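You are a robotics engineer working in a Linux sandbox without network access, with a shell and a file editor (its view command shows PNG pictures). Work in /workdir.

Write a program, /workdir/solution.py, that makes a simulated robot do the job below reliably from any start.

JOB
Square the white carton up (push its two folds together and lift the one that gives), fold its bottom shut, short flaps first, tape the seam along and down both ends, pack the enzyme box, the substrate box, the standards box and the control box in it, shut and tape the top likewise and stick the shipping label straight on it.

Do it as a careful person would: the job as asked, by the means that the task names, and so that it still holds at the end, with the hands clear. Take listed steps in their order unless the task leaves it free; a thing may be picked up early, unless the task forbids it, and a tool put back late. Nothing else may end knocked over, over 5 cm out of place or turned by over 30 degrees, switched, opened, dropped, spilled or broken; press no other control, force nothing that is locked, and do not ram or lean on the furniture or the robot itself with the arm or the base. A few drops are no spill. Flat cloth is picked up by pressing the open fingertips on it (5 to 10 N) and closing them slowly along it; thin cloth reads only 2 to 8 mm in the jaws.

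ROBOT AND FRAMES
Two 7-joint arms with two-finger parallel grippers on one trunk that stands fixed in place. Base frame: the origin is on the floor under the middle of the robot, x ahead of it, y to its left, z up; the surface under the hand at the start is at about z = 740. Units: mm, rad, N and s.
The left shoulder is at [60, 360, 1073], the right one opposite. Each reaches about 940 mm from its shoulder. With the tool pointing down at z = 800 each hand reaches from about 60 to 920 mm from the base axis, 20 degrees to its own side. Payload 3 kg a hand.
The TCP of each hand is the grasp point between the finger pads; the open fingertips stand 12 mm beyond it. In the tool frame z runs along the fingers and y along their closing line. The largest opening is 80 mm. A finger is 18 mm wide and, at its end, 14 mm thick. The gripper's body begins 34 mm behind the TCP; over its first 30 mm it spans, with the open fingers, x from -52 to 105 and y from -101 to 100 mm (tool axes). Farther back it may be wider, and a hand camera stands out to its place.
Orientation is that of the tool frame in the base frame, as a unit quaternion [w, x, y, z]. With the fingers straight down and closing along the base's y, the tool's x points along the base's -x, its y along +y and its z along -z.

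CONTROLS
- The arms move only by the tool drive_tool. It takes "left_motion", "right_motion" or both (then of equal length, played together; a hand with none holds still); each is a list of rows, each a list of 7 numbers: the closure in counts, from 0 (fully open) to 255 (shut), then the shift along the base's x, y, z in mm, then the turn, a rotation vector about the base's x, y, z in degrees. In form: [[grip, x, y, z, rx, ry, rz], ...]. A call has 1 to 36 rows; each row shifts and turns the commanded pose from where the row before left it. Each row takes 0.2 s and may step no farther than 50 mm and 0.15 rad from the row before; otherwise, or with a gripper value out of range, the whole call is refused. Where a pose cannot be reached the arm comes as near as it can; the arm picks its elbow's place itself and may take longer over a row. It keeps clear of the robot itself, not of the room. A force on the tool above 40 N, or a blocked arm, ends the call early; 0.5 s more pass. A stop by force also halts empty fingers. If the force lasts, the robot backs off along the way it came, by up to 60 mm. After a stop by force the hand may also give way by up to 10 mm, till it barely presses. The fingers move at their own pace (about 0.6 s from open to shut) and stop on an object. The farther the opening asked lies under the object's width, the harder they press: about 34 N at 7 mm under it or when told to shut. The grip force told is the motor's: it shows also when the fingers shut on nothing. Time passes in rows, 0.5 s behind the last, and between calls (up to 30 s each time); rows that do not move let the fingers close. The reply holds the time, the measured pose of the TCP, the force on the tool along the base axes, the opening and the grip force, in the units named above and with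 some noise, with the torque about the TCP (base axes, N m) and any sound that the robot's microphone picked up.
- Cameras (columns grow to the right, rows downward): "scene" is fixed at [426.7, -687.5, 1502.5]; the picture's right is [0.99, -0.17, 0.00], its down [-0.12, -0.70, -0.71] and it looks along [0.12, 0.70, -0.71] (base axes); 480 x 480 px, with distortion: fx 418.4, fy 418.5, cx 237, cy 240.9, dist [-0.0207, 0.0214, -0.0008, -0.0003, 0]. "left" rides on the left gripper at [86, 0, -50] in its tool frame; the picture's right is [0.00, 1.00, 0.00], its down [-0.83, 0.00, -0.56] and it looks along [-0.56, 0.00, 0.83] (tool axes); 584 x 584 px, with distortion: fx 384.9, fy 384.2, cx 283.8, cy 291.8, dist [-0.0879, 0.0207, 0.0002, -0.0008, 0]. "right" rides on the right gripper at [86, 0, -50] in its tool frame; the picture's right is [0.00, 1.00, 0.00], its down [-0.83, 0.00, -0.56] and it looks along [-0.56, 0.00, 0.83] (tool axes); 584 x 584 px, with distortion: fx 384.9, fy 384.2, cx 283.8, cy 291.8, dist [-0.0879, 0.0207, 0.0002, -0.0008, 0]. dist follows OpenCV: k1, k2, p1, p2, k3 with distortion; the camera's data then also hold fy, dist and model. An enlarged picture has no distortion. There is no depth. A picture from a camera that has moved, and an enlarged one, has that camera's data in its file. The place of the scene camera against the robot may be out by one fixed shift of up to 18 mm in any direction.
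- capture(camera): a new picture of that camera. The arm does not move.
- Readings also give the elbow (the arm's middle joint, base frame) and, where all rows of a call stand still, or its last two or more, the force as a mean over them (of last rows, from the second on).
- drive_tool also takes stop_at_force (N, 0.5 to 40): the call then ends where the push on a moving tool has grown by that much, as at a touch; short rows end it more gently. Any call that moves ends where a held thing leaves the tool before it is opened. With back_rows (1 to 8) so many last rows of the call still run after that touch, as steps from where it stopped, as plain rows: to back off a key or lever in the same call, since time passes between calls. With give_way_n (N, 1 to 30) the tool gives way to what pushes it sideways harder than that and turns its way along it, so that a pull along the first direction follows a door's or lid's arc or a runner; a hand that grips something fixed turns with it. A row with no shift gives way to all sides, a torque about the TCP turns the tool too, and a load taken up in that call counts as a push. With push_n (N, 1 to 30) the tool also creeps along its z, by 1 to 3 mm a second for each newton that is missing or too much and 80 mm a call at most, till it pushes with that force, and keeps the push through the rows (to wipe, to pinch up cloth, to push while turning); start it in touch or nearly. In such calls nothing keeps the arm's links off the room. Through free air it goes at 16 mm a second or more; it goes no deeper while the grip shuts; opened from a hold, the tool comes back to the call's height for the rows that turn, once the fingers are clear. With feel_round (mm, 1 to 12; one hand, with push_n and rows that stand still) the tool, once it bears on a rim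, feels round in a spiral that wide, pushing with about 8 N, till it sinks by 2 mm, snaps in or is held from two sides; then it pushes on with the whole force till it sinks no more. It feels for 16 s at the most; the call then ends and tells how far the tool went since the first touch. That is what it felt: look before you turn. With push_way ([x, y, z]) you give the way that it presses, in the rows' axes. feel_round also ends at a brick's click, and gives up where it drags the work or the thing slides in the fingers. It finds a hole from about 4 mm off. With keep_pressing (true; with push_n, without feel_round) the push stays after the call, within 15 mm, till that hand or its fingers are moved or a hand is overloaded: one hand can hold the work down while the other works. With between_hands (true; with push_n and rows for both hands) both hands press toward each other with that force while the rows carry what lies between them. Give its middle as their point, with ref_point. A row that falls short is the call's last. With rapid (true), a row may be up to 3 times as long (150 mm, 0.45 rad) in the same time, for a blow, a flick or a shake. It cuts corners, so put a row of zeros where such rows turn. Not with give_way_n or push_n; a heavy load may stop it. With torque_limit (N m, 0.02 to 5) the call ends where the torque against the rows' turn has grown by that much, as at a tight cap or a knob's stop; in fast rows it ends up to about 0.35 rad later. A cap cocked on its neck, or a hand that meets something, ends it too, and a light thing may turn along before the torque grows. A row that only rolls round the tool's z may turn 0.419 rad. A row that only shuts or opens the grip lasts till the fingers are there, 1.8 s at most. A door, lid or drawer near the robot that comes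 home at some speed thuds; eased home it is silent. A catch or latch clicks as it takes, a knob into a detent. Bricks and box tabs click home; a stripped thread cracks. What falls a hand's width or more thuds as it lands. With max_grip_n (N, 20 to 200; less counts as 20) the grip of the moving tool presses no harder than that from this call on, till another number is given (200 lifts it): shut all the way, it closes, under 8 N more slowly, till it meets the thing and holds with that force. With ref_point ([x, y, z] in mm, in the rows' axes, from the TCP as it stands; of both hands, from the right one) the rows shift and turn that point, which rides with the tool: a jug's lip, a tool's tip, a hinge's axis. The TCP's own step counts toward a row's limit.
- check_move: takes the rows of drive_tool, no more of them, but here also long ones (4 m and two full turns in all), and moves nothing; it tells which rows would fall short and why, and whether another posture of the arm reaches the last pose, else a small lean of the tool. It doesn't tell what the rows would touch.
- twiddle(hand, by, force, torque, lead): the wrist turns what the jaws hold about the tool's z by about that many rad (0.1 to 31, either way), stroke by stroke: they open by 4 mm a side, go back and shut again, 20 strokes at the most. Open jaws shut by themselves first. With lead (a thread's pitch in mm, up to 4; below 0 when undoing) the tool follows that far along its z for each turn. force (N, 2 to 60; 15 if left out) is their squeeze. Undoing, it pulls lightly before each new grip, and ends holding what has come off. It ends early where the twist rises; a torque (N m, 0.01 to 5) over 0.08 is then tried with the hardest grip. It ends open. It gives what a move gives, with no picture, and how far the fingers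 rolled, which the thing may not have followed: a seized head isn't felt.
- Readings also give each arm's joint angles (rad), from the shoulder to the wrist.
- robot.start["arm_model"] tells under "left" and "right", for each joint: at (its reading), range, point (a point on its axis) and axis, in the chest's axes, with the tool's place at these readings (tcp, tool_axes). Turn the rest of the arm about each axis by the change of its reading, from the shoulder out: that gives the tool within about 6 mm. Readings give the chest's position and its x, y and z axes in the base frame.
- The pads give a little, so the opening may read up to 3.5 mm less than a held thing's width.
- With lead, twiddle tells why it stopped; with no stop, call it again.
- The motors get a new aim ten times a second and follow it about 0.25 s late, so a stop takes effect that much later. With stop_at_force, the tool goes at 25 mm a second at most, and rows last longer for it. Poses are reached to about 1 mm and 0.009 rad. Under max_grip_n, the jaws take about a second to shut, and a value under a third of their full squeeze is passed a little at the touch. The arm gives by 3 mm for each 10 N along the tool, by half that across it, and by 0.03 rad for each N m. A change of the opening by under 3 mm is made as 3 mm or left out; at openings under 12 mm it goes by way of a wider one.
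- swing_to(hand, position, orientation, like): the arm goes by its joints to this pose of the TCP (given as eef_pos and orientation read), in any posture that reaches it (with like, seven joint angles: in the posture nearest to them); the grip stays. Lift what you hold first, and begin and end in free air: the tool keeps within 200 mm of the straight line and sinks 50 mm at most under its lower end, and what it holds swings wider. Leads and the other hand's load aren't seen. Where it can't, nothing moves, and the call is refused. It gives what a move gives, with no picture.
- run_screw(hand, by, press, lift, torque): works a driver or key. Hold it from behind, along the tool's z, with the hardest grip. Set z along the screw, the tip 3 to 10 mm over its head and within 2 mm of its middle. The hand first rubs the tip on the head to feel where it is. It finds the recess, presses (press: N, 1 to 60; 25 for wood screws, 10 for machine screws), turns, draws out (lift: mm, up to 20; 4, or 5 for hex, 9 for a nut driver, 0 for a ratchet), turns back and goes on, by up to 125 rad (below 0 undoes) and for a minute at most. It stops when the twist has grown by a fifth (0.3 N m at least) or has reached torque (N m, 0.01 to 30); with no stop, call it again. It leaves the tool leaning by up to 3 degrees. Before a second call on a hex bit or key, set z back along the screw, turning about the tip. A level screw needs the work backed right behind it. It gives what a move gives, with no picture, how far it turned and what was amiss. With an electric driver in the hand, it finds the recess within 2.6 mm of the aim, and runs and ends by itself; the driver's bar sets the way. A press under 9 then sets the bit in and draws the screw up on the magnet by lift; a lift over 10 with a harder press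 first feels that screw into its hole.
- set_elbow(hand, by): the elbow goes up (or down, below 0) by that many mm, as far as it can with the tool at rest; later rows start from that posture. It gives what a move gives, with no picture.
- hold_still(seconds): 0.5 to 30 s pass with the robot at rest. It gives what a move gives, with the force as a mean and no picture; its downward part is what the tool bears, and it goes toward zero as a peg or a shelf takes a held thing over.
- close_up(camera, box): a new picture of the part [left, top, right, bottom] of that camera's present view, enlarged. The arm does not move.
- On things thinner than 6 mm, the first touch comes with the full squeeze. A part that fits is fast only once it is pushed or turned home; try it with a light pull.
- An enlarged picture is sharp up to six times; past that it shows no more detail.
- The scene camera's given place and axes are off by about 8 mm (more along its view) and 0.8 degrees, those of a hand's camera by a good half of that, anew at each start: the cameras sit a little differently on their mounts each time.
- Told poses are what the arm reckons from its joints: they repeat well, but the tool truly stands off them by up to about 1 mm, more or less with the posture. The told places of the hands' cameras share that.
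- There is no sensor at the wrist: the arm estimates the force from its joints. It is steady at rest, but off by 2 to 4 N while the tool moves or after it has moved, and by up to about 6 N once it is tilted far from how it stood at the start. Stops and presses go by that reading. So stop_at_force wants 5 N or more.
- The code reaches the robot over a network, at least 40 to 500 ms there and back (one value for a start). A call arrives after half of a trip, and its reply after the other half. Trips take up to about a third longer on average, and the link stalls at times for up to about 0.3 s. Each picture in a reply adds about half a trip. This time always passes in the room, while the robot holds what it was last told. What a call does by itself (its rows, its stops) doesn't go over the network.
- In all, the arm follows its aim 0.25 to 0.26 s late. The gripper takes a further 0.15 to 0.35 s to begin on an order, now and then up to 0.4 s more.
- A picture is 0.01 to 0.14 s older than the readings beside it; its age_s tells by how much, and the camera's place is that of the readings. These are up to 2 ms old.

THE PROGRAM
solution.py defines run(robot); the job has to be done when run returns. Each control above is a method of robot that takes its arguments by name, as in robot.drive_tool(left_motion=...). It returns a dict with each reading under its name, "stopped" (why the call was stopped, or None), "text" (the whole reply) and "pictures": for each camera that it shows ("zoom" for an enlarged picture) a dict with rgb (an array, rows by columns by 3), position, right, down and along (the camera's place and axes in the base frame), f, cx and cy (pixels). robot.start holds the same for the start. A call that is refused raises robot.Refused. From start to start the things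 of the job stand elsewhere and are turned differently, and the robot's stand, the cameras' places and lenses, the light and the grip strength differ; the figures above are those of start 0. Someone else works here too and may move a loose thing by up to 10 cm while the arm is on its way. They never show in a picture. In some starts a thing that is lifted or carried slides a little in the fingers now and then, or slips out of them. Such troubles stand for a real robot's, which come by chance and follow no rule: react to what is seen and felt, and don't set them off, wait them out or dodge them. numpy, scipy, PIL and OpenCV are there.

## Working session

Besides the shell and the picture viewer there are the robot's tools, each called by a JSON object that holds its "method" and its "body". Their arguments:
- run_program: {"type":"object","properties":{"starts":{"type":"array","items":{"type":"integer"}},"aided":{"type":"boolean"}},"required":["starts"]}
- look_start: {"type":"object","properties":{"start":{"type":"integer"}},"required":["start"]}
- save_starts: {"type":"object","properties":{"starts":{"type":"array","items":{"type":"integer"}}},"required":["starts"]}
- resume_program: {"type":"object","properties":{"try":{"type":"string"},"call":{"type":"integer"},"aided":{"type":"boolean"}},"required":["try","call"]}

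Start 0 reads:
time: 0.0
left_eef_pos: [510.8, 400.5, 1029.8]
left_orientation: [0.0, 0.0, 1.0, 0.0]
left_ft_force: [0.0, 0.0, 0.0]
left_torque: [0.0, 0.0, 0.0]
left_grip_width: 80.0
left_gripper_force: 0.1
left_joint angles: [-0.061, -0.234, -0.028, 2.443, -0.007, 0.932, -0.082]
left_elbow: [66.9, 363.0, 1399.9]
right_eef_pos: [408.8, -36.5, 1057.5]
right_orientation: [0.0, 0.001, 1.0, 0.0]
right_ft_force: [0.0, 0.0, 0.0]
right_torque: [0.0, 0.0, 0.0]
right_grip_width: 80.0
right_gripper_force: 0.0
right_joint angles: [0.642, -0.199, 0.101, 2.33, 0.024, 1.009, 0.73]
right_elbow: [69.0, -343.0, 1398.8]
chest position: [-0.0, -0.1, 1073.0]
chest axes: [[1.0, 0.0, 0.0], [0.0, 1.0, 0.0], [0.0, 0.0, 1.0]]
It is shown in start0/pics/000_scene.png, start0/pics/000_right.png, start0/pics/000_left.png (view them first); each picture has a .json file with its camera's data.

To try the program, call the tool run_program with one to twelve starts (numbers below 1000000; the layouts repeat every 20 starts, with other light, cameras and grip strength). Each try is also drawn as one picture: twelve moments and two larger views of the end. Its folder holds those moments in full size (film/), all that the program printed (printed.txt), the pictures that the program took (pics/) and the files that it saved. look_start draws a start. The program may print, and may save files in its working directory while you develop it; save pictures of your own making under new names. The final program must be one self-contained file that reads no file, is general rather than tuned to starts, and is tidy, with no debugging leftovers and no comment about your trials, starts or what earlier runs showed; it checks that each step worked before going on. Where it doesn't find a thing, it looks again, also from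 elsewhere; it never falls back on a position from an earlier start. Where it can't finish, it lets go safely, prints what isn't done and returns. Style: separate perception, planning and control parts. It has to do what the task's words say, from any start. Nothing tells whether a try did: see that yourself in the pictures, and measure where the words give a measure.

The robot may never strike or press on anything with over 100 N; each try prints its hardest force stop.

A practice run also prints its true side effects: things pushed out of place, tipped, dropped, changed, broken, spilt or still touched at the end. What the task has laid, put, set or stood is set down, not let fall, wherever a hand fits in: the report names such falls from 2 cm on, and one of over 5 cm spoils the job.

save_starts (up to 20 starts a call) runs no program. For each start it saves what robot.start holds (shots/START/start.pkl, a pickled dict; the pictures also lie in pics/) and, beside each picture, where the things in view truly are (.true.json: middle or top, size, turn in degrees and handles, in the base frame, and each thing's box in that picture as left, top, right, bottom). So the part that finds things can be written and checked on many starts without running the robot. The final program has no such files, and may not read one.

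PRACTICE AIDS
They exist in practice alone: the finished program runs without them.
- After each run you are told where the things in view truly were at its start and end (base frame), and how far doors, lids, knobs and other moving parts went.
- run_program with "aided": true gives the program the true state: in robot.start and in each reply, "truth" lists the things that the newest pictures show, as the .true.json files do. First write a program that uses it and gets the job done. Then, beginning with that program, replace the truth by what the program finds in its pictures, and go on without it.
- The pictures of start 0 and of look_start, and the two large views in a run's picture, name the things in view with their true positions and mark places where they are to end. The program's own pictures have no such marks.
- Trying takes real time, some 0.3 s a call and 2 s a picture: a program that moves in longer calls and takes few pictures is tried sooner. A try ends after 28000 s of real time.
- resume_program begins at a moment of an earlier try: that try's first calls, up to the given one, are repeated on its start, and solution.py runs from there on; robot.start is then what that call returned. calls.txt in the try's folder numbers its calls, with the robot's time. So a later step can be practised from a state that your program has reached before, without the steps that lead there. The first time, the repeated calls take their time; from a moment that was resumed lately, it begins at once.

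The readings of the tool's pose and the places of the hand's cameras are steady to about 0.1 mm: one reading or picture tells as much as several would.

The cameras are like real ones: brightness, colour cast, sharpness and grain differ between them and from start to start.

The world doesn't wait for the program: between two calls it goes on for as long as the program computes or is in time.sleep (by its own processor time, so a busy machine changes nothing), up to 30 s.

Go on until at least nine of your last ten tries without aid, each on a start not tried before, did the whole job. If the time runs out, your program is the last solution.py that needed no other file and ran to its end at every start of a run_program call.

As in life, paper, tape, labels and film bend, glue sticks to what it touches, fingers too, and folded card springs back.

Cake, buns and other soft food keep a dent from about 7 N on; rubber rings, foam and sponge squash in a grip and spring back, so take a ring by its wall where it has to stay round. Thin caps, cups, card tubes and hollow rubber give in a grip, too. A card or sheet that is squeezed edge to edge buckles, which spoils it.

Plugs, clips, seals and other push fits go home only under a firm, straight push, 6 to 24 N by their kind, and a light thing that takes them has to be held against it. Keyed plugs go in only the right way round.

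```bash
cd /workdir; ls -laR . | head -60; for f in start0/pics/*.json; do echo $f; cat $f; echo; done; nproc; free -g
```

```text
.:
total 16
drwxr-xr-x  4 agent agent 4096 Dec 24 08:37 .
drwxr-xr-x 22 root  root  4096 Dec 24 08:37 ..
drwxr-xr-x  2 agent agent 4096 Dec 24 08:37 pics
drwxr-xr-x  3 agent agent 4096 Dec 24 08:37 start0

./pics:
total 8
drwxr-xr-x 2 agent agent 4096 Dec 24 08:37 .
drwxr-xr-x 4 agent agent 4096 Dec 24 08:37 ..

./start0:
total 12
drwxr-xr-x 3 agent agent 4096 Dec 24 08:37 .
drwxr-xr-x 4 agent agent 4096 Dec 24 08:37 ..
drwxr-xr-x 2 agent agent 4096 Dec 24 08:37 pics

./start0/pics:
total 1296
drwxr-xr-x 2 agent agent   4096 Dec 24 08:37 .
drwxr-xr-x 3 agent agent   4096 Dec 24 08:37 ..
-rw-r--r-- 1 agent agent    272 Jan  1  1970 000_left.json
-rw-r--r-- 1 agent agent 506619 Jan  1  1970 000_left.png
-rw-r--r-- 1 agent agent    274 Jan  1  1970 000_right.json
-rw-r--r-- 1 agent agent 411884 Jan  1  1970 000_right.png
-rw-r--r-- 1 agent agent    275 Jan  1  1970 000_scene.json
-rw-r--r-- 1 agent agent 383002 Jan  1  1970 000_scene.png
start0/pics/000_left.json
{"position": [425.7, 399.9, 1081.4], "right": [0.0001, 1.0, -0.0011], "down": [0.8268, 0.0006, 0.5624], "along": [0.5624, -0.001, -0.8268], "f": 384.9, "cx": 283.8, "cy": 291.8, "fy": 384.2, "dist": [-0.0879, 0.0207, 0.0002, -0.0008, 0], "model": "radial", "age_s": 0.012}
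start0/pics/000_right.json
{"position": [322.8, -37.0, 1107.6], "right": [0.0019, 1.0, -0.0005], "down": [0.8267, -0.0013, 0.5626], "along": [0.5626, -0.0014, -0.8267], "f": 384.9, "cx": 283.8, "cy": 291.8, "fy": 384.2, "dist": [-0.0879, 0.0207, 0.0002, -0.0008, 0], "model": "radial", "age_s": 0.023}
start0/pics/000_scene.json
{"position": [426.7, -687.5, 1502.5], "right": [0.9851, -0.172, 0.0], "down": [-0.1215, -0.6957, -0.708], "along": [0.1218, 0.6974, -0.7063], "f": 418.4, "cx": 237.0, "cy": 240.9, "fy": 418.5, "dist": [-0.0207, 0.0214, -0.0008, -0.0003, 0], "model": "radial", "age_s": 0.079}
2
               total        used        free      shared  buff/cache   available
Mem:               3           0           3           0           0           3
Swap:              0           0           0
```

View /workdir/start0/pics/000_scene.png

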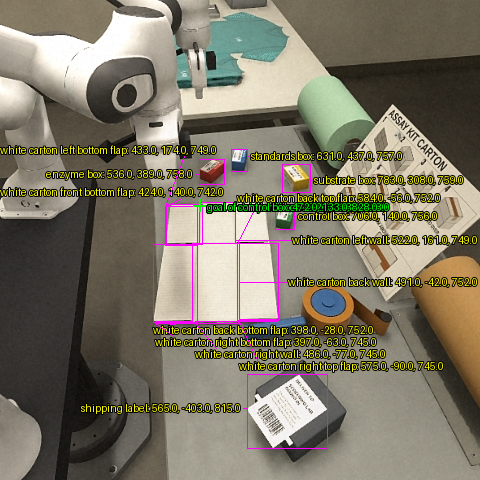

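View /workdir/start0/pics/000_right.png

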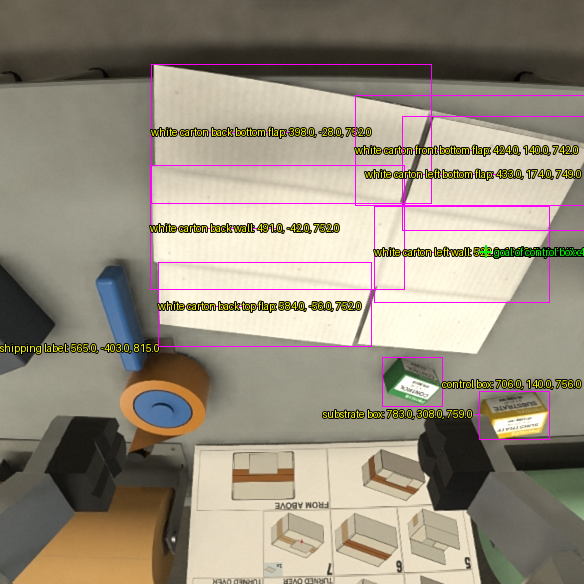

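View /workdir/start0/pics/000_left.png

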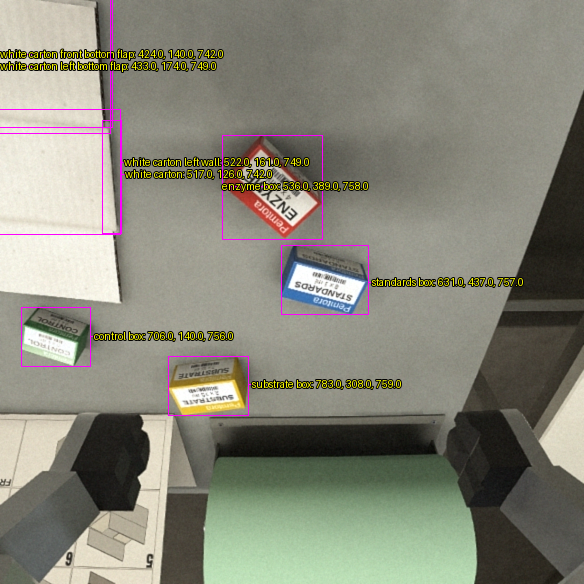

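{"method": "save_starts", "body": {"starts": [0,1,2,3,4,5,6,7,8,9,10,11,12,13,14,15,16,17,18,19]}}

```text
shots/0: start.pkl, pics/000_scene.true.json, pics/000_right.true.json, pics/000_left.true.json
shots/1: start.pkl, pics/000_scene.true.json, pics/000_right.true.json, pics/000_left.true.json
shots/2: start.pkl, pics/000_scene.true.json, pics/000_right.true.json, pics/000_left.true.json
shots/3: start.pkl, pics/000_scene.true.json, pics/000_right.true.json, pics/000_left.true.json
shots/4: start.pkl, pics/000_scene.true.json, pics/000_right.true.json, pics/000_left.true.json
shots/5: start.pkl, pics/000_scene.true.json, pics/000_right.true.json, pics/000_left.true.json
shots/6: start.pkl, pics/000_scene.true.json, pics/000_right.true.json, pics/000_left.true.json
shots/7: start.pkl, pics/000_scene.true.json, pics/000_right.true.json, pics/000_left.true.json
shots/8: start.pkl, pics/000_scene.true.json, pics/000_right.true.json, pics/000_left.true.json
shots/9: start.pkl, pics/000_scene.true.json, pics/000_right.true.json, pics/000_left.true.json
shots/10: start.pkl, pics/000_scene.true.json, pics/000_right.true.json, pics/000_left.true.json
shots/11: start.pkl, pics/000_scene.true.json, pics/000_right.true.json, pics/000_left.true.json
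shots/12: start.pkl, pics/000_scene.true.json, pics/000_right.true.json, pics/000_left.true.json
shots/13: start.pkl, pics/000_scene.true.json, pics/000_right.true.json, pics/000_left.true.json
shots/14: start.pkl, pics/000_scene.true.json, pics/000_right.true.json, pics/000_left.true.json
shots/15: start.pkl, pics/000_scene.true.json, pics/000_right.true.json, pics/000_left.true.json
shots/16: start.pkl, pics/000_scene.true.json, pics/000_right.true.json, pics/000_left.true.json
shots/17: start.pkl, pics/000_scene.true.json, pics/000_right.true.json, pics/000_left.true.json
shots/18: start.pkl, pics/000_scene.true.json, pics/000_right.true.json, pics/000_left.true.json
shots/19: start.pkl, pics/000_scene.true.json, pics/000_right.true.json, pics/000_left.true.json
```

{"method": "look_start", "body": {"start": 1}}

```text
time: 0.0
left_eef_pos: [443.8, 478.8, 1065.5]
left_orientation: [0.0, 0.002, 1.0, 0.0]
left_ft_force: [0.0, 0.0, 0.0]
left_torque: [0.0, 0.0, 0.0]
left_grip_width: 80.0
left_gripper_force: 0.1
left_joint angles: [-0.311, -0.438, 0.01, 2.536, 0.003, 1.044, -0.307]
left_elbow: [4.0, 341.1, 1393.9]
right_eef_pos: [628.7, 29.7, 1027.9]
right_orientation: [0.0, 0.0, 1.0, 0.0]
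right_ft_force: [0.0, 0.0, 0.0]
right_torque: [0.0, 0.0, 0.0]
right_grip_width: 80.0
right_gripper_force: 0.0
right_joint angles: [0.543, 0.475, 0.07, 1.518, -0.035, 1.15, 0.621]
right_elbow: [243.0, -243.1, 1317.0]
chest position: [-0.0, 0.1, 1073.0]
chest axes: [[1.0, 0.0, 0.0], [0.0, 1.0, 0.0], [0.0, 0.0, 1.0]]
pictures: runs/002_start1/pics/000_scene.png, runs/002_start1/pics/000_right.png, runs/002_start1/pics/000_left.png
```

```bash
cd /workdir; ls -R shots/0; cat shots/0/pics/000_scene.true.json; echo; python3 -c "
import pickle
d=pickle.load(open('shots/0/start.pkl','rb'))
for k,v in d.items():
    if k=='pictures': print(k,{a:list(b.keys()) for a,b in v.items()})
    else: print(k,v)
"; python3 --version; pip list 2>/dev/null
```

```text
shots/0:
pics
start.pkl

shots/0/pics:
000_left.json
000_left.png
000_left.true.json
000_right.json
000_right.png
000_right.true.json
000_scene.json
000_scene.png
000_scene.true.json
{"time_s": 0.0, "things": [{"name": "white carton", "centre": [517.0, 126.0, 742.0], "size": [240.0, 101.0, 4.0], "yaw": -99.0, "tilt": 0, "foot_top_z": [740.0, 743.0]}, {"name": "enzyme box", "centre": [536.0, 389.0, 758.0], "size": [70.0, 45.0, 36.0], "yaw": -134.0, "tilt": 0, "foot_top_z": [740.0, 776.0], "box": [199, 159, 224, 184]}, {"name": "white carton inside", "top": [472.0, 133.0, 828.0], "size": [228.0, 158.0], "yaw": -99.0}, {"name": "substrate box", "centre": [783.0, 308.0, 759.0], "size": [80.0, 50.0, 38.0], "yaw": -80.0, "tilt": 0, "foot_top_z": [740.0, 778.0], "box": [282, 164, 310, 192]}, {"name": "standards box", "centre": [631.0, 437.0, 757.0], "size": [75.0, 42.0, 34.0], "yaw": -107.0, "tilt": 0, "foot_top_z": [740.0, 774.0], "box": [231, 149, 247, 171]}, {"name": "control box", "centre": [706.0, 140.0, 756.0], "size": [60.0,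 40.0, 32.0], "yaw": -115.0, "tilt": 0, "foot_top_z": [740.0, 772.0], "box": [275, 205, 294, 229]}, {"name": "shipping label", "centre": [565.0, -403.0, 815.0], "size": [76.0, 114.0, 0.0], "yaw": -67.0, "tilt": 0, "foot_top_z": [814.0, 816.0], "box": [247, 374, 327, 448]}, {"name": "white carton back bottom flap", "centre": [398.0, -28.0, 752.0], "handles": [[358.0, -61.0, 752.0]], "moves": "turns", "axis": [-0.15, -0.99, 0.0], "pivot": [441.0, -35.0, 752.0], "now": 0.0, "shut_open": [90.0, 0.0], "box": [153, 244, 197, 322]}, {"name": "white carton right bottom flap", "centre": [397.0, -63.0, 745.0], "handles": [[367.0, -31.0, 744.0]], "moves": "turns", "axis": [0.15, 0.99, -0.03], "pivot": [440.0, -70.0, 745.0], "now": -0.0, "shut_open": [90.0, 0.0], "box": [155, 321, 192, 323]}, {"name": "white carton back wall", "centre": [491.0, -42.0, 752.0], "moves": "turns", "axis": [-0.99, 0.15, 0.0], "pivot": [473.0, -161.0, 750.0], "now": 178.0, "shut_open": [90.0, 0.0], "box": [192, 243, 239, 323]}, {"name": "white carton right wall", "centre": [486.0, -77.0, 745.0], "moves": "turns", "axis": [-0.99, 0.15, 0.0], "pivot": [499.0, 7.0, 743.0], "now": 2.0, "shut_open": [90.0, 0.0], "box": [195, 321, 238, 323]}, {"name": "white carton back top flap", "centre": [584.0, -56.0, 752.0], "handles": [[618.0, -61.0, 752.0]], "moves": "turns", "axis": [0.15, 0.99, 0.0], "pivot": [541.0, -50.0, 752.0], "now": 0.0, "shut_open": [90.0, 0.0], "box": [237, 243, 278, 320]}, {"name": "white carton right top flap", "centre": [575.0, -90.0, 745.0], "handles": [[609.0, -95.0, 745.0]], "moves": "turns", "axis": [-0.15, -0.99, 0.03], "pivot": [532.0, -84.0, 745.0], "now": -0.0, "shut_open": [90.0, 0.0], "box": [239, 319, 276, 321]}, {"name": "white carton front bottom flap", "centre": [424.0, 140.0,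 742.0], "handles": [[395.0, 184.0, 742.0]], "moves": "turns", "axis": [0.15, 0.99, 0.0], "pivot": [466.0, 133.0, 742.0], "now": 0.0, "shut_open": [90.0, 0.0], "box": [165, 206, 197, 245]}, {"name": "white carton left bottom flap", "centre": [433.0, 174.0, 749.0], "handles": [[394.0, 152.0, 750.0]], "moves": "turns", "axis": [-0.15, -0.99, 0.03], "pivot": [476.0, 168.0, 749.0], "now": 0.0, "shut_open": [90.0, 0.0], "box": [166, 204, 202, 244]}, {"name": "white carton left wall", "centre": [522.0, 161.0, 749.0], "moves": "turns", "axis": [-0.99, 0.15, 0.0], "pivot": [509.0, 77.0, 750.0], "now": 2.0, "shut_open": [90.0, 0.0], "box": [199, 202, 235, 243]}]}
stopped None
text time: 0.0
left_eef_pos: [510.8, 400.5, 1029.8]
left_orientation: [0.0, 0.0, 1.0, 0.0]
left_ft_force: [0.0, 0.0, 0.0]
left_torque: [0.0, 0.0, 0.0]
left_grip_width: 80.0
left_gripper_force: 0.1
left_joint angles: [-0.061, -0.234, -0.028, 2.443, -0.007, 0.932, -0.082]
left_elbow: [66.9, 363.0, 1399.9]
right_eef_pos: [408.8, -36.5, 1057.5]
right_orientation: [0.0, 0.001, 1.0, 0.0]
right_ft_force: [0.0, 0.0, 0.0]
right_torque: [0.0, 0.0, 0.0]
right_grip_width: 80.0
right_gripper_force: 0.0
right_joint angles: [0.642, -0.199, 0.101, 2.33, 0.024, 1.009, 0.73]
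right_elbow: [69.0, -343.0, 1398.8]
chest position: [-0.0, -0.1, 1073.0]
chest axes: [[1.0, 0.0, 0.0], [0.0, 1.0, 0.0], [0.0, 0.0, 1.0]]
time 0.0
left_eef_pos [510.8, 400.5, 1029.8]
left_orientation [0.0, 0.0, 1.0, 0.0]
left_ft_force [0.0, 0.0, 0.0]
left_torque [0.0, 0.0, 0.0]
left_grip_width 80.0
left_gripper_force 0.1
left_joint angles [-0.061, -0.234, -0.028, 2.443, -0.007, 0.932, -0.082]
left_elbow [66.9, 363.0, 1399.9]
right_eef_pos [408.8, -36.5, 1057.5]
right_orientation [0.0, 0.001, 1.0, 0.0]
right_ft_force [0.0, 0.0, 0.0]
right_torque [0.0, 0.0, 0.0]
right_grip_width 80.0
right_gripper_force 0.0
right_joint angles [0.642, -0.199, 0.101, 2.33, 0.024, 1.009, 0.73]
right_elbow [69.0, -343.0, 1398.8]
chest position [-0.0, -0.1, 1073.0]
chest axes [[1.0, 0.0, 0.0], [0.0, 1.0, 0.0], [0.0, 0.0, 1.0]]
pictures {'scene': ['position', 'right', 'down', 'along', 'f', 'cx', 'cy', 'fy', 'dist', 'model', 'age_s', 'rgb'], 'right': ['position', 'right', 'down', 'along', 'f', 'cx', 'cy', 'fy', 'dist', 'model', 'age_s', 'rgb'], 'left': ['position', 'right', 'down', 'along', 'f', 'cx', 'cy', 'fy', 'dist', 'model', 'age_s', 'rgb']}
arm_model {'left': {'at': [-0.06109, -0.2337, -0.02793, 2.44294, -0.00768, 0.93253, -0.0829], 'range': [[-2.86234, 2.86234], [-1.72788, 1.72788], [-2.86234, 2.86234], [0.10472, 3.03687], [-2.86234, 2.86234], [-0.57596, 3.12414], [-3.64774, 2.07694]], 'point': [[60.0, 360.0, 0.0], [60.0, 360.0, 0.0], [-13.1, 355.5, 307.4], [66.9, 362.7, 326.5], [423.1, 393.2, 163.9], [423.1, 393.2, 163.9], [510.8, 400.5, 56.9]], 'axis': [[0.0, 0.0, -1.0], [-0.061, 0.9981, 0.0], [0.2312, 0.0141, -0.9728], [-0.0881, 0.9961, -0.0065], [-0.8002, -0.0669, 0.596], [-0.0835, 0.9965, -0.0003], [0.0002, 0.0003, 1.0]], 'slides': [False, False, False, False, False, False, False], 'tcp':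 [510.8, 400.4, -43.1], 'tool_axes': [[-1.0, -0.0007, 0.0002], [-0.0007, 1.0, -0.0003], [-0.0002, -0.0003, -1.0]]}, 'right': {'at': [0.64211, -0.19949, 0.10123, 2.33054, 0.02374, 1.00932, 0.7299], 'range': [[-2.86234, 2.86234], [-1.72788, 1.72788], [-2.86234, 2.86234], [0.10472, 3.03687], [-2.86234, 2.86234], [-0.57596, 3.12414], [-3.64774, 2.07694]], 'point': [[60.0, -360.0, 0.0], [60.0, -360.0, 0.0], [9.9, -397.5, 309.7], [69.3, -342.6, 326.0], [343.2, -95.4, 191.5], [343.2, -95.4, 191.5], [408.9, -36.8, 84.5]], 'axis': [[0.0, 0.0, 1.0], [-0.5989, 0.8008, 0.0], [-0.1586, -0.1187, 0.9802], [-0.6753, 0.7373, -0.02], [0.6315, 0.5639, -0.5321], [-0.666, 0.7459, 0.0], [0.0002, 0.0002, -1.0]], 'slides': [False, False, False, False, False, False, False], 'tcp': [408.9, -36.7, -15.5], 'tool_axes': [[-1.0, 0.0009, -0.0002], [0.0009, 1.0, 0.0002], [0.0002, 0.0002, -1.0]]}}
Python 3.13.15
```

View /workdir/runs/002_start1/pics/000_scene.png

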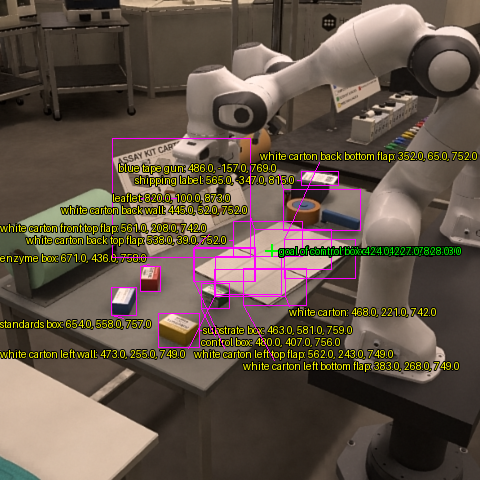

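```bash
cd /workdir; mkdir -p tmp; cat > tmp/mont.py <<'E'
import sys,cv2,numpy as np
def mont(files,out,cols=4,size=480):
    ims=[]
    for f in files:
        im=cv2.imread(f) if isinstance(f,str) else f
        h,w=im.shape[:2]; s=size/max(h,w)
        im=cv2.resize(im,(int(w*s),int(h*s)),interpolation=cv2.INTER_AREA if s<1 else cv2.INTER_CUBIC)
        c=np.zeros((size,size,3),np.uint8); c[:im.shape[0],:im.shape[1]]=im
        if isinstance(f,str): cv2.putText(c,f[-32:],(3,14),0,0.45,(0,255,255),1)
        ims.append(c)
    while len(ims)%cols: ims.append(np.zeros_like(ims[0]))
    cv2.imwrite(out,np.vstack([np.hstack(ims[i:i+cols]) for i in range(0,len(ims),cols)]))
if __name__=='__main__':
    mont(sys.argv[4:],sys.argv[1],int(sys.argv[2]),int(sys.argv[3]))
E
python3 tmp/mont.py tmp/m1.jpg 4 480 $(for i in 0 1 2 3 4 5 6 7 8 9 10 11; do echo shots/$i/pics/000_scene.png; done)
python3 tmp/mont.py tmp/m2.jpg 4 480 $(for i in 12 13 14 15 16 17 18 19; do echo shots/$i/pics/000_scene.png; done)
python3 - <<'E'
import json,pickle
for s in range(20):
    T={}
    for c in ['scene','left','right']:
        for t in json.load(open(f'shots/{s}/pics/000_{c}.true.json'))['things']: T[t['name']]=t
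    d=pickle.load(open(f'shots/{s}/start.pkl','rb'))
    print('---',s,d['left_eef_pos'],d['right_eef_pos'],d['chest position'],[round(x) for x in d['pictures']['scene']['position']])
    print('   '+'; '.join(f"{n}:{[int(x) for x in t.get('centre',t.get('top'))]} {int(t['yaw'])}"+(f" {t['size']}" if s<2 or 'carton' in n else '') for n,t in T.items() if 'yaw' in t))
E
```

```text
--- 0 [510.8, 400.5, 1029.8] [408.8, -36.5, 1057.5] [-0.0, -0.1, 1073.0] [427, -688, 1502]
   white carton:[517, 126, 742] -99 [240.0, 101.0, 4.0]; enzyme box:[536, 389, 758] -134 [70.0, 45.0, 36.0]; white carton inside:[472, 133, 828] -99 [228.0, 158.0]; substrate box:[783, 308, 759] -80 [80.0, 50.0, 38.0]; standards box:[631, 437, 757] -107 [75.0, 42.0, 34.0]; control box:[706, 140, 756] -115 [60.0, 40.0, 32.0]; shipping label:[565, -403, 815] -67 [76.0, 114.0, 0.0]
--- 1 [443.8, 478.8, 1065.5] [628.7, 29.7, 1027.9] [-0.0, 0.1, 1073.0] [-308, 1527, 1614]
   white carton:[468, 221, 742] -98 [240.0, 101.0, 4.0]; enzyme box:[671, 436, 758] 124 [70.0, 45.0, 36.0]; white carton inside:[424, 227, 828] -98 [228.0, 158.0]; substrate box:[463, 581, 759] 0 [80.0, 50.0, 38.0]; standards box:[654, 558, 757] 118 [75.0, 42.0, 34.0]; control box:[480, 407, 756] 175 [60.0, 40.0, 32.0]; shipping label:[565, -347, 815] -78 [76.0, 114.0, 0.0]; leaflet:[820, 100, 873] -102 [420.0, 193.0, 265.0]; blue tape gun:[486, -157, 769] -5 [307.0, 125.0, 58.0]
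--- 2 [507.7, 458.7, 988.7] [645.8, 3.0, 1050.2] [-0.1, 0.1, 1073.1] [242, -640, 1390]
   white carton:[671, 225, 742] -87 [240.0, 101.0, 4.0]; enzyme box:[654, 442, 758] 118; white carton inside:[626, 222, 828] -87 [228.0, 158.0]; substrate box:[657, 589, 759] 10; standards box:[510, 508, 757] -178; control box:[778, 455, 756] -38; shipping label:[662, -315, 815] -112; blue tape gun:[643, -131, 769] -3
--- 3 [428.7, 331.0, 982.3] [551.0, -85.3, 989.3] [-0.1, -0.0, 1073.0] [366, -685, 1604]
   white carton:[470, 62, 742] -87 [240.0, 101.0, 4.0]; enzyme box:[389, 265, 758] 73; white carton inside:[426, 60, 828] -87 [228.0, 158.0]; substrate box:[482, 383, 759] -27; standards box:[707, 86, 757] 11; control box:[572, 250, 756] -13; shipping label:[405, -495, 815] -89; blue tape gun:[567, -292, 769] 1
--- 4 [538.8, 268.2, 1019.8] [639.0, -135.4, 1053.8] [0.0, 0.1, 1073.0] [168, -1117, 1635]
   white carton:[498, 67, 742] -58 [240.0, 101.0, 4.0]; enzyme box:[524, 280, 758] -177; white carton inside:[460, 43, 828] -58 [228.0, 158.0]; substrate box:[614, 419, 759] -13; standards box:[633, 258, 757] -44; control box:[717, 142, 756] -50; shipping label:[687, -484, 815] -112; blue tape gun:[590, -286, 769] 7
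--- 5 [523.3, 366.7, 1064.4] [499.0, -130.5, 1002.7] [-0.1, -0.1, 1073.1] [-34, 602, 1459]
   white carton:[469, 129, 742] -109 [240.0, 101.0, 4.0]; enzyme box:[680, 248, 758] -166; white carton inside:[427, 143, 828] -109 [228.0, 158.0]; substrate box:[379, 399, 759] -33; standards box:[643, -21, 757] 25; control box:[550, 324, 756] 160; blue tape gun:[436, -294, 769] 8; leaflet:[838, -44, 873] -88
--- 6 [365.8, 433.7, 1009.1] [617.7, 3.3, 984.3] [-0.0, 0.1, 1072.9] [344, 1192, 1633]
   white carton:[500, 198, 742] -77 [240.0, 101.0, 4.0]; enzyme box:[595, 534, 758] 47; white carton inside:[456, 188, 828] -77 [228.0, 158.0]; substrate box:[492, 524, 759] -122; standards box:[395, 387, 757] 135; control box:[741, 443, 756] -145; shipping label:[635, -341, 815] -66; blue tape gun:[540, -142, 769] -6; leaflet:[863, 109, 873] -100
--- 7 [364.5, 561.4, 1036.5] [485.6, 6.6, 1047.8] [0.0, -0.0, 1073.1] [-119, 676, 1444]
   white carton:[389, 288, 742] -55 [240.0, 101.0, 4.0]; enzyme box:[615, 343, 758] 159; white carton inside:[352, 263, 828] -55 [228.0, 158.0]; substrate box:[471, 537, 759] -115; standards box:[368, 502, 757] -23; control box:[667, 467, 756] -80; shipping label:[435, -408, 815] -112; blue tape gun:[482, -205, 769] 6; leaflet:[809, 53, 873] -91
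--- 8 [460.7, 444.5, 990.0] [554.2, 17.4, 992.4] [-0.1, 0.0, 1073.0] [457, -589, 1565]
   white carton:[549, 169, 742] -88 [240.0, 101.0, 4.0]; enzyme box:[541, 351, 758] 47; white carton inside:[504, 167, 828] -88 [228.0, 158.0]; substrate box:[496, 455, 759] 40; standards box:[762, 315, 757] 15; control box:[636, 380, 756] -39; shipping label:[670, -355, 815] -88; blue tape gun:[612, -184, 769] -6
--- 9 [448.5, 342.2, 1019.4] [673.5, -127.4, 1035.0] [0.1, 0.1, 1073.0] [281, 1088, 1553]
   white carton:[646, 157, 742] -67 [240.0, 101.0, 4.0]; enzyme box:[451, 365, 758] -97; white carton inside:[605, 140, 828] -67 [228.0, 158.0]; substrate box:[609, 388, 759] -102; standards box:[735, 458, 757] 29; control box:[833, 395, 756] 38; shipping label:[749, -435, 815] -99; blue tape gun:[655, -243, 769] 6; leaflet:[1004, -15, 873] -91
--- 10 [460.5, 381.0, 1015.6] [638.9, -153.6, 1047.5] [0.1, -0.0, 1073.0] [49, 244, 2146]
   enzyme box:[416, 236, 758] -26; white carton inside:[561, 123, 828] -123 [228.0, 158.0]; substrate box:[618, 333, 759] 88; standards box:[430, 455, 757] 113; control box:[763, 227, 756] -139; shipping label:[659, -445, 815] -92; blue tape gun:[606, -280, 769] -8; label feeder:[685, -445, 777] -92
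--- 11 [512.7, 289.6, 1033.8] [591.4, -182.3, 1078.2] [0.1, 0.0, 1073.0] [356, 15, 1820]
   white carton:[497, 91, 742] -73 [240.0, 101.0, 4.0]; enzyme box:[717, 404, 758] -110; white carton inside:[454, 77, 828] -73 [228.0, 158.0]; substrate box:[519, 287, 759] -109; standards box:[783, 32, 757] 63; control box:[619, 346, 756] -110; shipping label:[518, -415, 815] -84; blue tape gun:[554, -256, 769] -1; label feeder:[544, -412, 777] -84
--- 12 [490.2, 338.8, 1042.4] [678.6, -148.0, 1068.6] [-0.1, -0.0, 1073.0] [-224, 1619, 2261]
   white carton:[581, 90, 742] -93 [240.0, 101.0, 4.0]; enzyme box:[472, 345, 758] 0; white carton inside:[537, 92, 828] -93 [228.0, 158.0]; substrate box:[620, 319, 759] 176; standards box:[734, 297, 757] 45; control box:[542, 499, 756] -172; leaflet:[885, -17, 873] -89; blue tape gun:[664, -334, 769] 0
--- 13 [356.6, 375.6, 1061.0] [642.8, 4.0, 989.7] [-0.1, 0.2, 1073.0] [123, 1072, 1596]
   white carton:[447, 215, 742] -95 [240.0, 101.0, 4.0]; enzyme box:[634, 376, 758] -49; white carton inside:[403, 219, 828] -95 [228.0, 158.0]; substrate box:[379, 421, 759] -101; standards box:[532, 445, 757] 119; control box:[671, 238, 756] 163; shipping label:[523, -329, 815] -88; blue tape gun:[568, -162, 769] -8; leaflet:[887, 128, 873] -87
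--- 14 [470.5, 443.9, 1011.3] [522.3, 5.3, 1069.5] [0.0, 0.1, 1072.8] [396, -698, 1435]
   white carton:[550, 170, 742] -90 [240.0, 101.0, 4.0]; enzyme box:[482, 365, 758] 105; white carton inside:[505, 170, 828] -90 [228.0, 158.0]; substrate box:[726, 345, 759] -146; standards box:[548, 518, 757] -81; control box:[696, 509, 756] 125; shipping label:[575, -370, 815] -90
--- 15 [534.0, 306.3, 1027.5] [406.1, -60.8, 1068.3] [0.2, -0.1, 1073.1] [321, -699, 1568]
   white carton:[500, 70, 742] -90 [240.0, 101.0, 4.0]; enzyme box:[364, 362, 758] -82; white carton inside:[455, 70, 828] -90 [228.0, 158.0]; substrate box:[729, 388, 759] -176; standards box:[570, 240, 757] -164; control box:[688, 179, 756] 36; shipping label:[525, -470, 815] -90
--- 16 [448.9, 279.2, 990.8] [645.6, -218.9, 1065.7] [-0.0, -0.0, 1073.0] [-197, 1126, 1994]
   white carton:[461, 32, 742] -72 [240.0, 101.0, 4.0]; enzyme box:[596, 233, 758] -71; white carton inside:[418, 18, 828] -72 [228.0, 158.0]; substrate box:[706, 419, 759] 120; standards box:[699, 258, 757] 46; control box:[442, 305, 756] -153; blue tape gun:[610, -289, 769] 1; leaflet:[893, -69, 873] -94
--- 17 [513.9, 309.8, 1039.8] [539.4, -96.2, 1048.5] [0.0, 0.0, 1073.1] [76, -649, 1457]
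   white carton:[576, 72, 742] -106 [240.0, 101.0, 4.0]; enzyme box:[745, 268, 758] 99; white carton inside:[534, 85, 828] -106 [228.0, 158.0]; substrate box:[609, 460, 759] 34; standards box:[744, 433, 757] -77; control box:[664, 315, 756] 9; shipping label:[527, -496, 815] -91
--- 18 [429.3, 306.9, 1067.2] [505.4, -125.3, 1044.6] [-0.1, 0.1, 1072.8] [142, 997, 2230]
   white carton:[489, 163, 742] -87 [240.0, 101.0, 4.0]; enzyme box:[668, 262, 758] 76; white carton inside:[444, 160, 828] -87 [228.0, 158.0]; substrate box:[551, 452, 759] 168; standards box:[717, 26, 757] 63; control box:[761, 227, 756] 70; shipping label:[517, -406, 815] -64; blue tape gun:[575, -188, 769] -15; label feeder:[540, -395, 777] -64
--- 19 [480.1, 494.5, 1010.6] [484.6, 22.1, 1027.8] [0.0, -0.1, 1073.0] [209, 61, 1852]
   white carton:[501, 270, 742] -109 [240.0, 101.0, 4.0]; enzyme box:[416, 507, 758] 65; white carton inside:[458, 285, 828] -109 [228.0, 158.0]; substrate box:[728, 378, 759] 134; standards box:[660, 552, 757] 56; control box:[555, 465, 756] 134; shipping label:[519, -377, 815] -129; blue tape gun:[557, -201, 769] 3
```

View /workdir/tmp/m1.jpg

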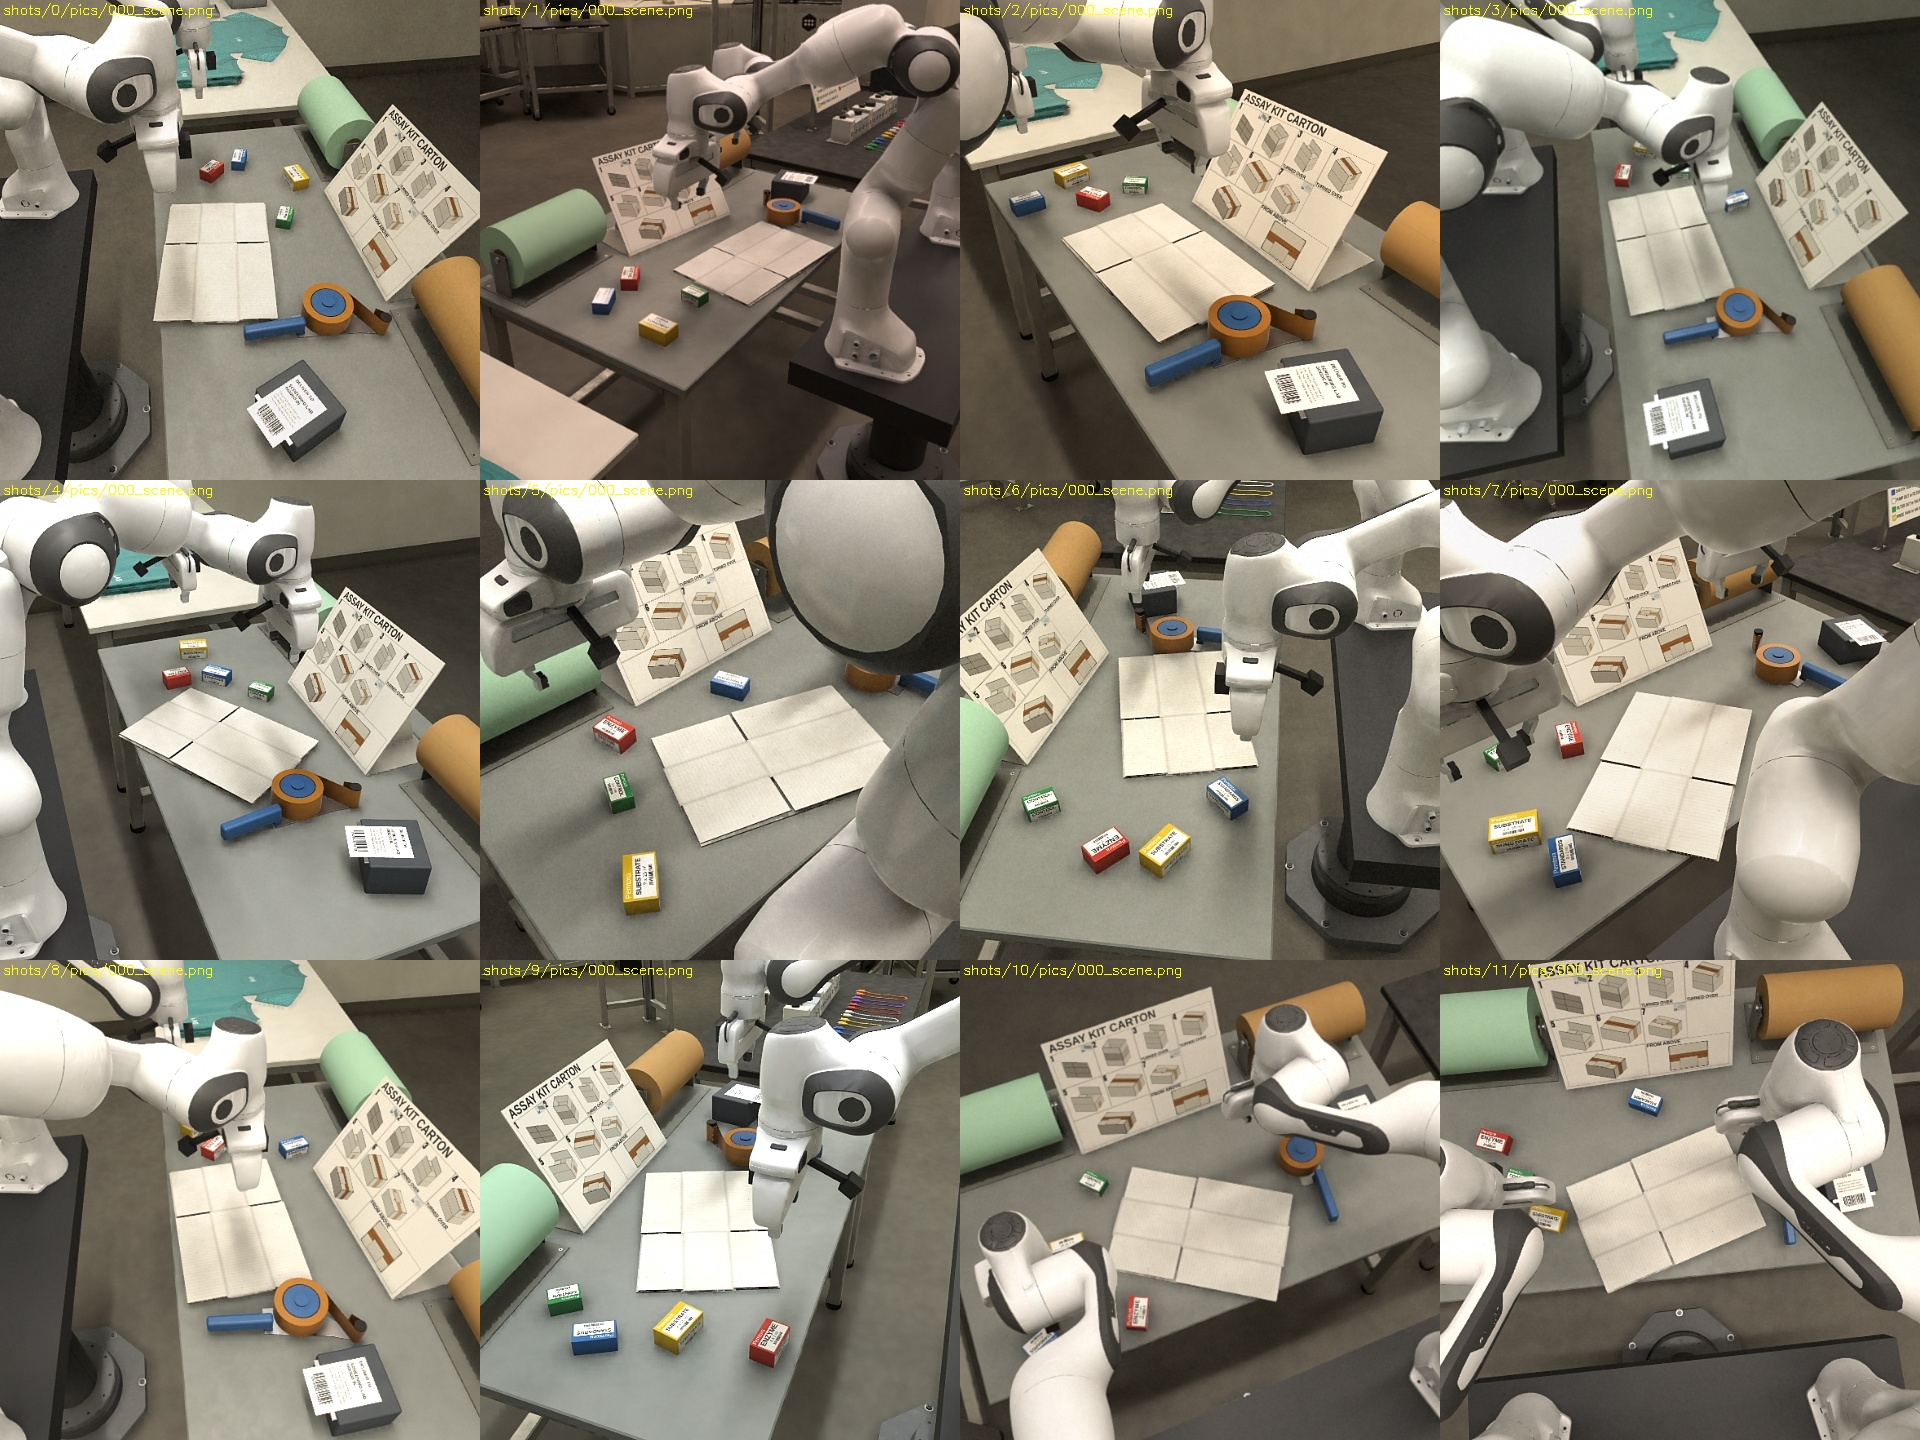

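```bash
cd /workdir; python3 - <<'E'
import json,pickle
for s in (1,11):
    T={}
    for c in ['scene','left','right']:
        for t in json.load(open(f'shots/{s}/pics/000_{c}.true.json'))['things']: T[t['name']]=t
    for n,t in T.items():
        if s==1 and 'box' not in n or (s==11 and ('gun' in n or 'label' in n)): t.pop('box',0); print(t)
E
cat > solution.py <<'E'
import numpy as np, cv2
def run(robot):
    print([a for a in dir(robot) if not a.startswith('_')])
    r=robot.close_up(camera='scene',box=[10,60,180,230])
    r=robot.close_up(camera='scene',box=[180,80,300,200])
    print(r['text'])
    r=robot.drive_tool(right_motion=[[0,0,0,10,0,0,0]])
    print(r['text']); print(r.keys()); print(r['pictures'].keys())
    print(r.get('truth'))
    r=robot.hold_still(seconds=0.5)
    print(r['text']); print(r.keys())
    r=robot.check_move(right_motion=[[0,0,0,10,0,0,0],[0,900,0,0,0,0,0]])
    print(r)
E
```

```text
{'name': 'white carton', 'centre': [468.0, 221.0, 742.0], 'size': [240.0, 101.0, 4.0], 'yaw': -98.0, 'tilt': 0, 'foot_top_z': [740.0, 743.0]}
{'name': 'white carton inside', 'top': [424.0, 227.0, 828.0], 'size': [228.0, 158.0], 'yaw': -98.0}
{'name': 'shipping label', 'centre': [565.0, -347.0, 815.0], 'size': [76.0, 114.0, 0.0], 'yaw': -78.0, 'tilt': 0, 'foot_top_z': [814.0, 816.0]}
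{'name': 'leaflet', 'centre': [820.0, 100.0, 873.0], 'size': [420.0, 193.0, 265.0], 'yaw': -102.0, 'tilt': 0, 'foot_top_z': [740.0, 1005.0]}
{'name': 'white carton back top flap', 'centre': [538.0, 39.0, 752.0], 'handles': [[572.0, 35.0, 752.0]], 'moves': 'turns', 'axis': [0.14, 0.99, 0.0], 'pivot': [495.0, 45.0, 752.0], 'now': 0.0, 'shut_open': [90.0, 0.0]}
{'name': 'white carton back wall', 'centre': [445.0, 52.0, 752.0], 'moves': 'turns', 'axis': [-0.99, 0.14, 0.0], 'pivot': [428.0, -67.0, 750.0], 'now': 178.0, 'shut_open': [90.0, 0.0]}
{'name': 'blue tape gun', 'centre': [486.0, -157.0, 769.0], 'size': [307.0, 125.0, 58.0], 'yaw': -5.0, 'tilt': 0, 'foot_top_z': [740.0, 798.0], 'handles': [[391.0, -167.0, 769.0]]}
{'name': 'white carton front top flap', 'centre': [561.0, 208.0, 742.0], 'handles': [[595.0, 203.0, 742.0]], 'moves': 'turns', 'axis': [-0.14, -0.99, 0.0], 'pivot': [518.0, 214.0, 742.0], 'now': 0.0, 'shut_open': [90.0, 0.0]}
{'name': 'white carton left top flap', 'centre': [562.0, 243.0, 749.0], 'handles': [[596.0, 238.0, 749.0]], 'moves': 'turns', 'axis': [0.14, 0.99, -0.03], 'pivot': [519.0, 249.0, 749.0], 'now': 0.0, 'shut_open': [90.0, 0.0]}
{'name': 'white carton left bottom flap', 'centre': [383.0, 268.0, 749.0], 'handles': [[345.0, 245.0, 750.0]], 'moves': 'turns', 'axis': [-0.14, -0.99, 0.03], 'pivot': [426.0, 262.0, 749.0], 'now': 0.0, 'shut_open': [90.0, 0.0]}
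{'name': 'white carton left wall', 'centre': [473.0, 255.0, 749.0], 'moves': 'turns', 'axis': [-0.99, 0.14, 0.0], 'pivot': [461.0, 171.0, 750.0], 'now': 2.0, 'shut_open': [90.0, 0.0]}
{'name': 'white carton back bottom flap', 'centre': [352.0, 65.0, 752.0], 'handles': [[312.0, 31.0, 752.0]], 'moves': 'turns', 'axis': [-0.14, -0.99, 0.0], 'pivot': [394.0, 59.0, 752.0], 'now': 0.0, 'shut_open': [90.0, 0.0]}
{'name': 'shipping label', 'centre': [518.0, -415.0, 815.0], 'size': [76.0, 114.0, 0.0], 'yaw': -84.0, 'tilt': 0, 'foot_top_z': [814.0, 816.0]}
{'name': 'blue tape gun', 'centre': [554.0, -256.0, 769.0], 'size': [307.0, 125.0, 58.0], 'yaw': -1.0, 'tilt': 0, 'foot_top_z': [740.0, 798.0], 'handles': [[460.0, -272.0, 769.0]]}
{'name': 'label feeder', 'centre': [544.0, -412.0, 777.0], 'size': [120.0, 118.0, 75.0], 'yaw': -84.0, 'tilt': 0, 'foot_top_z': [740.0, 815.0]}
```

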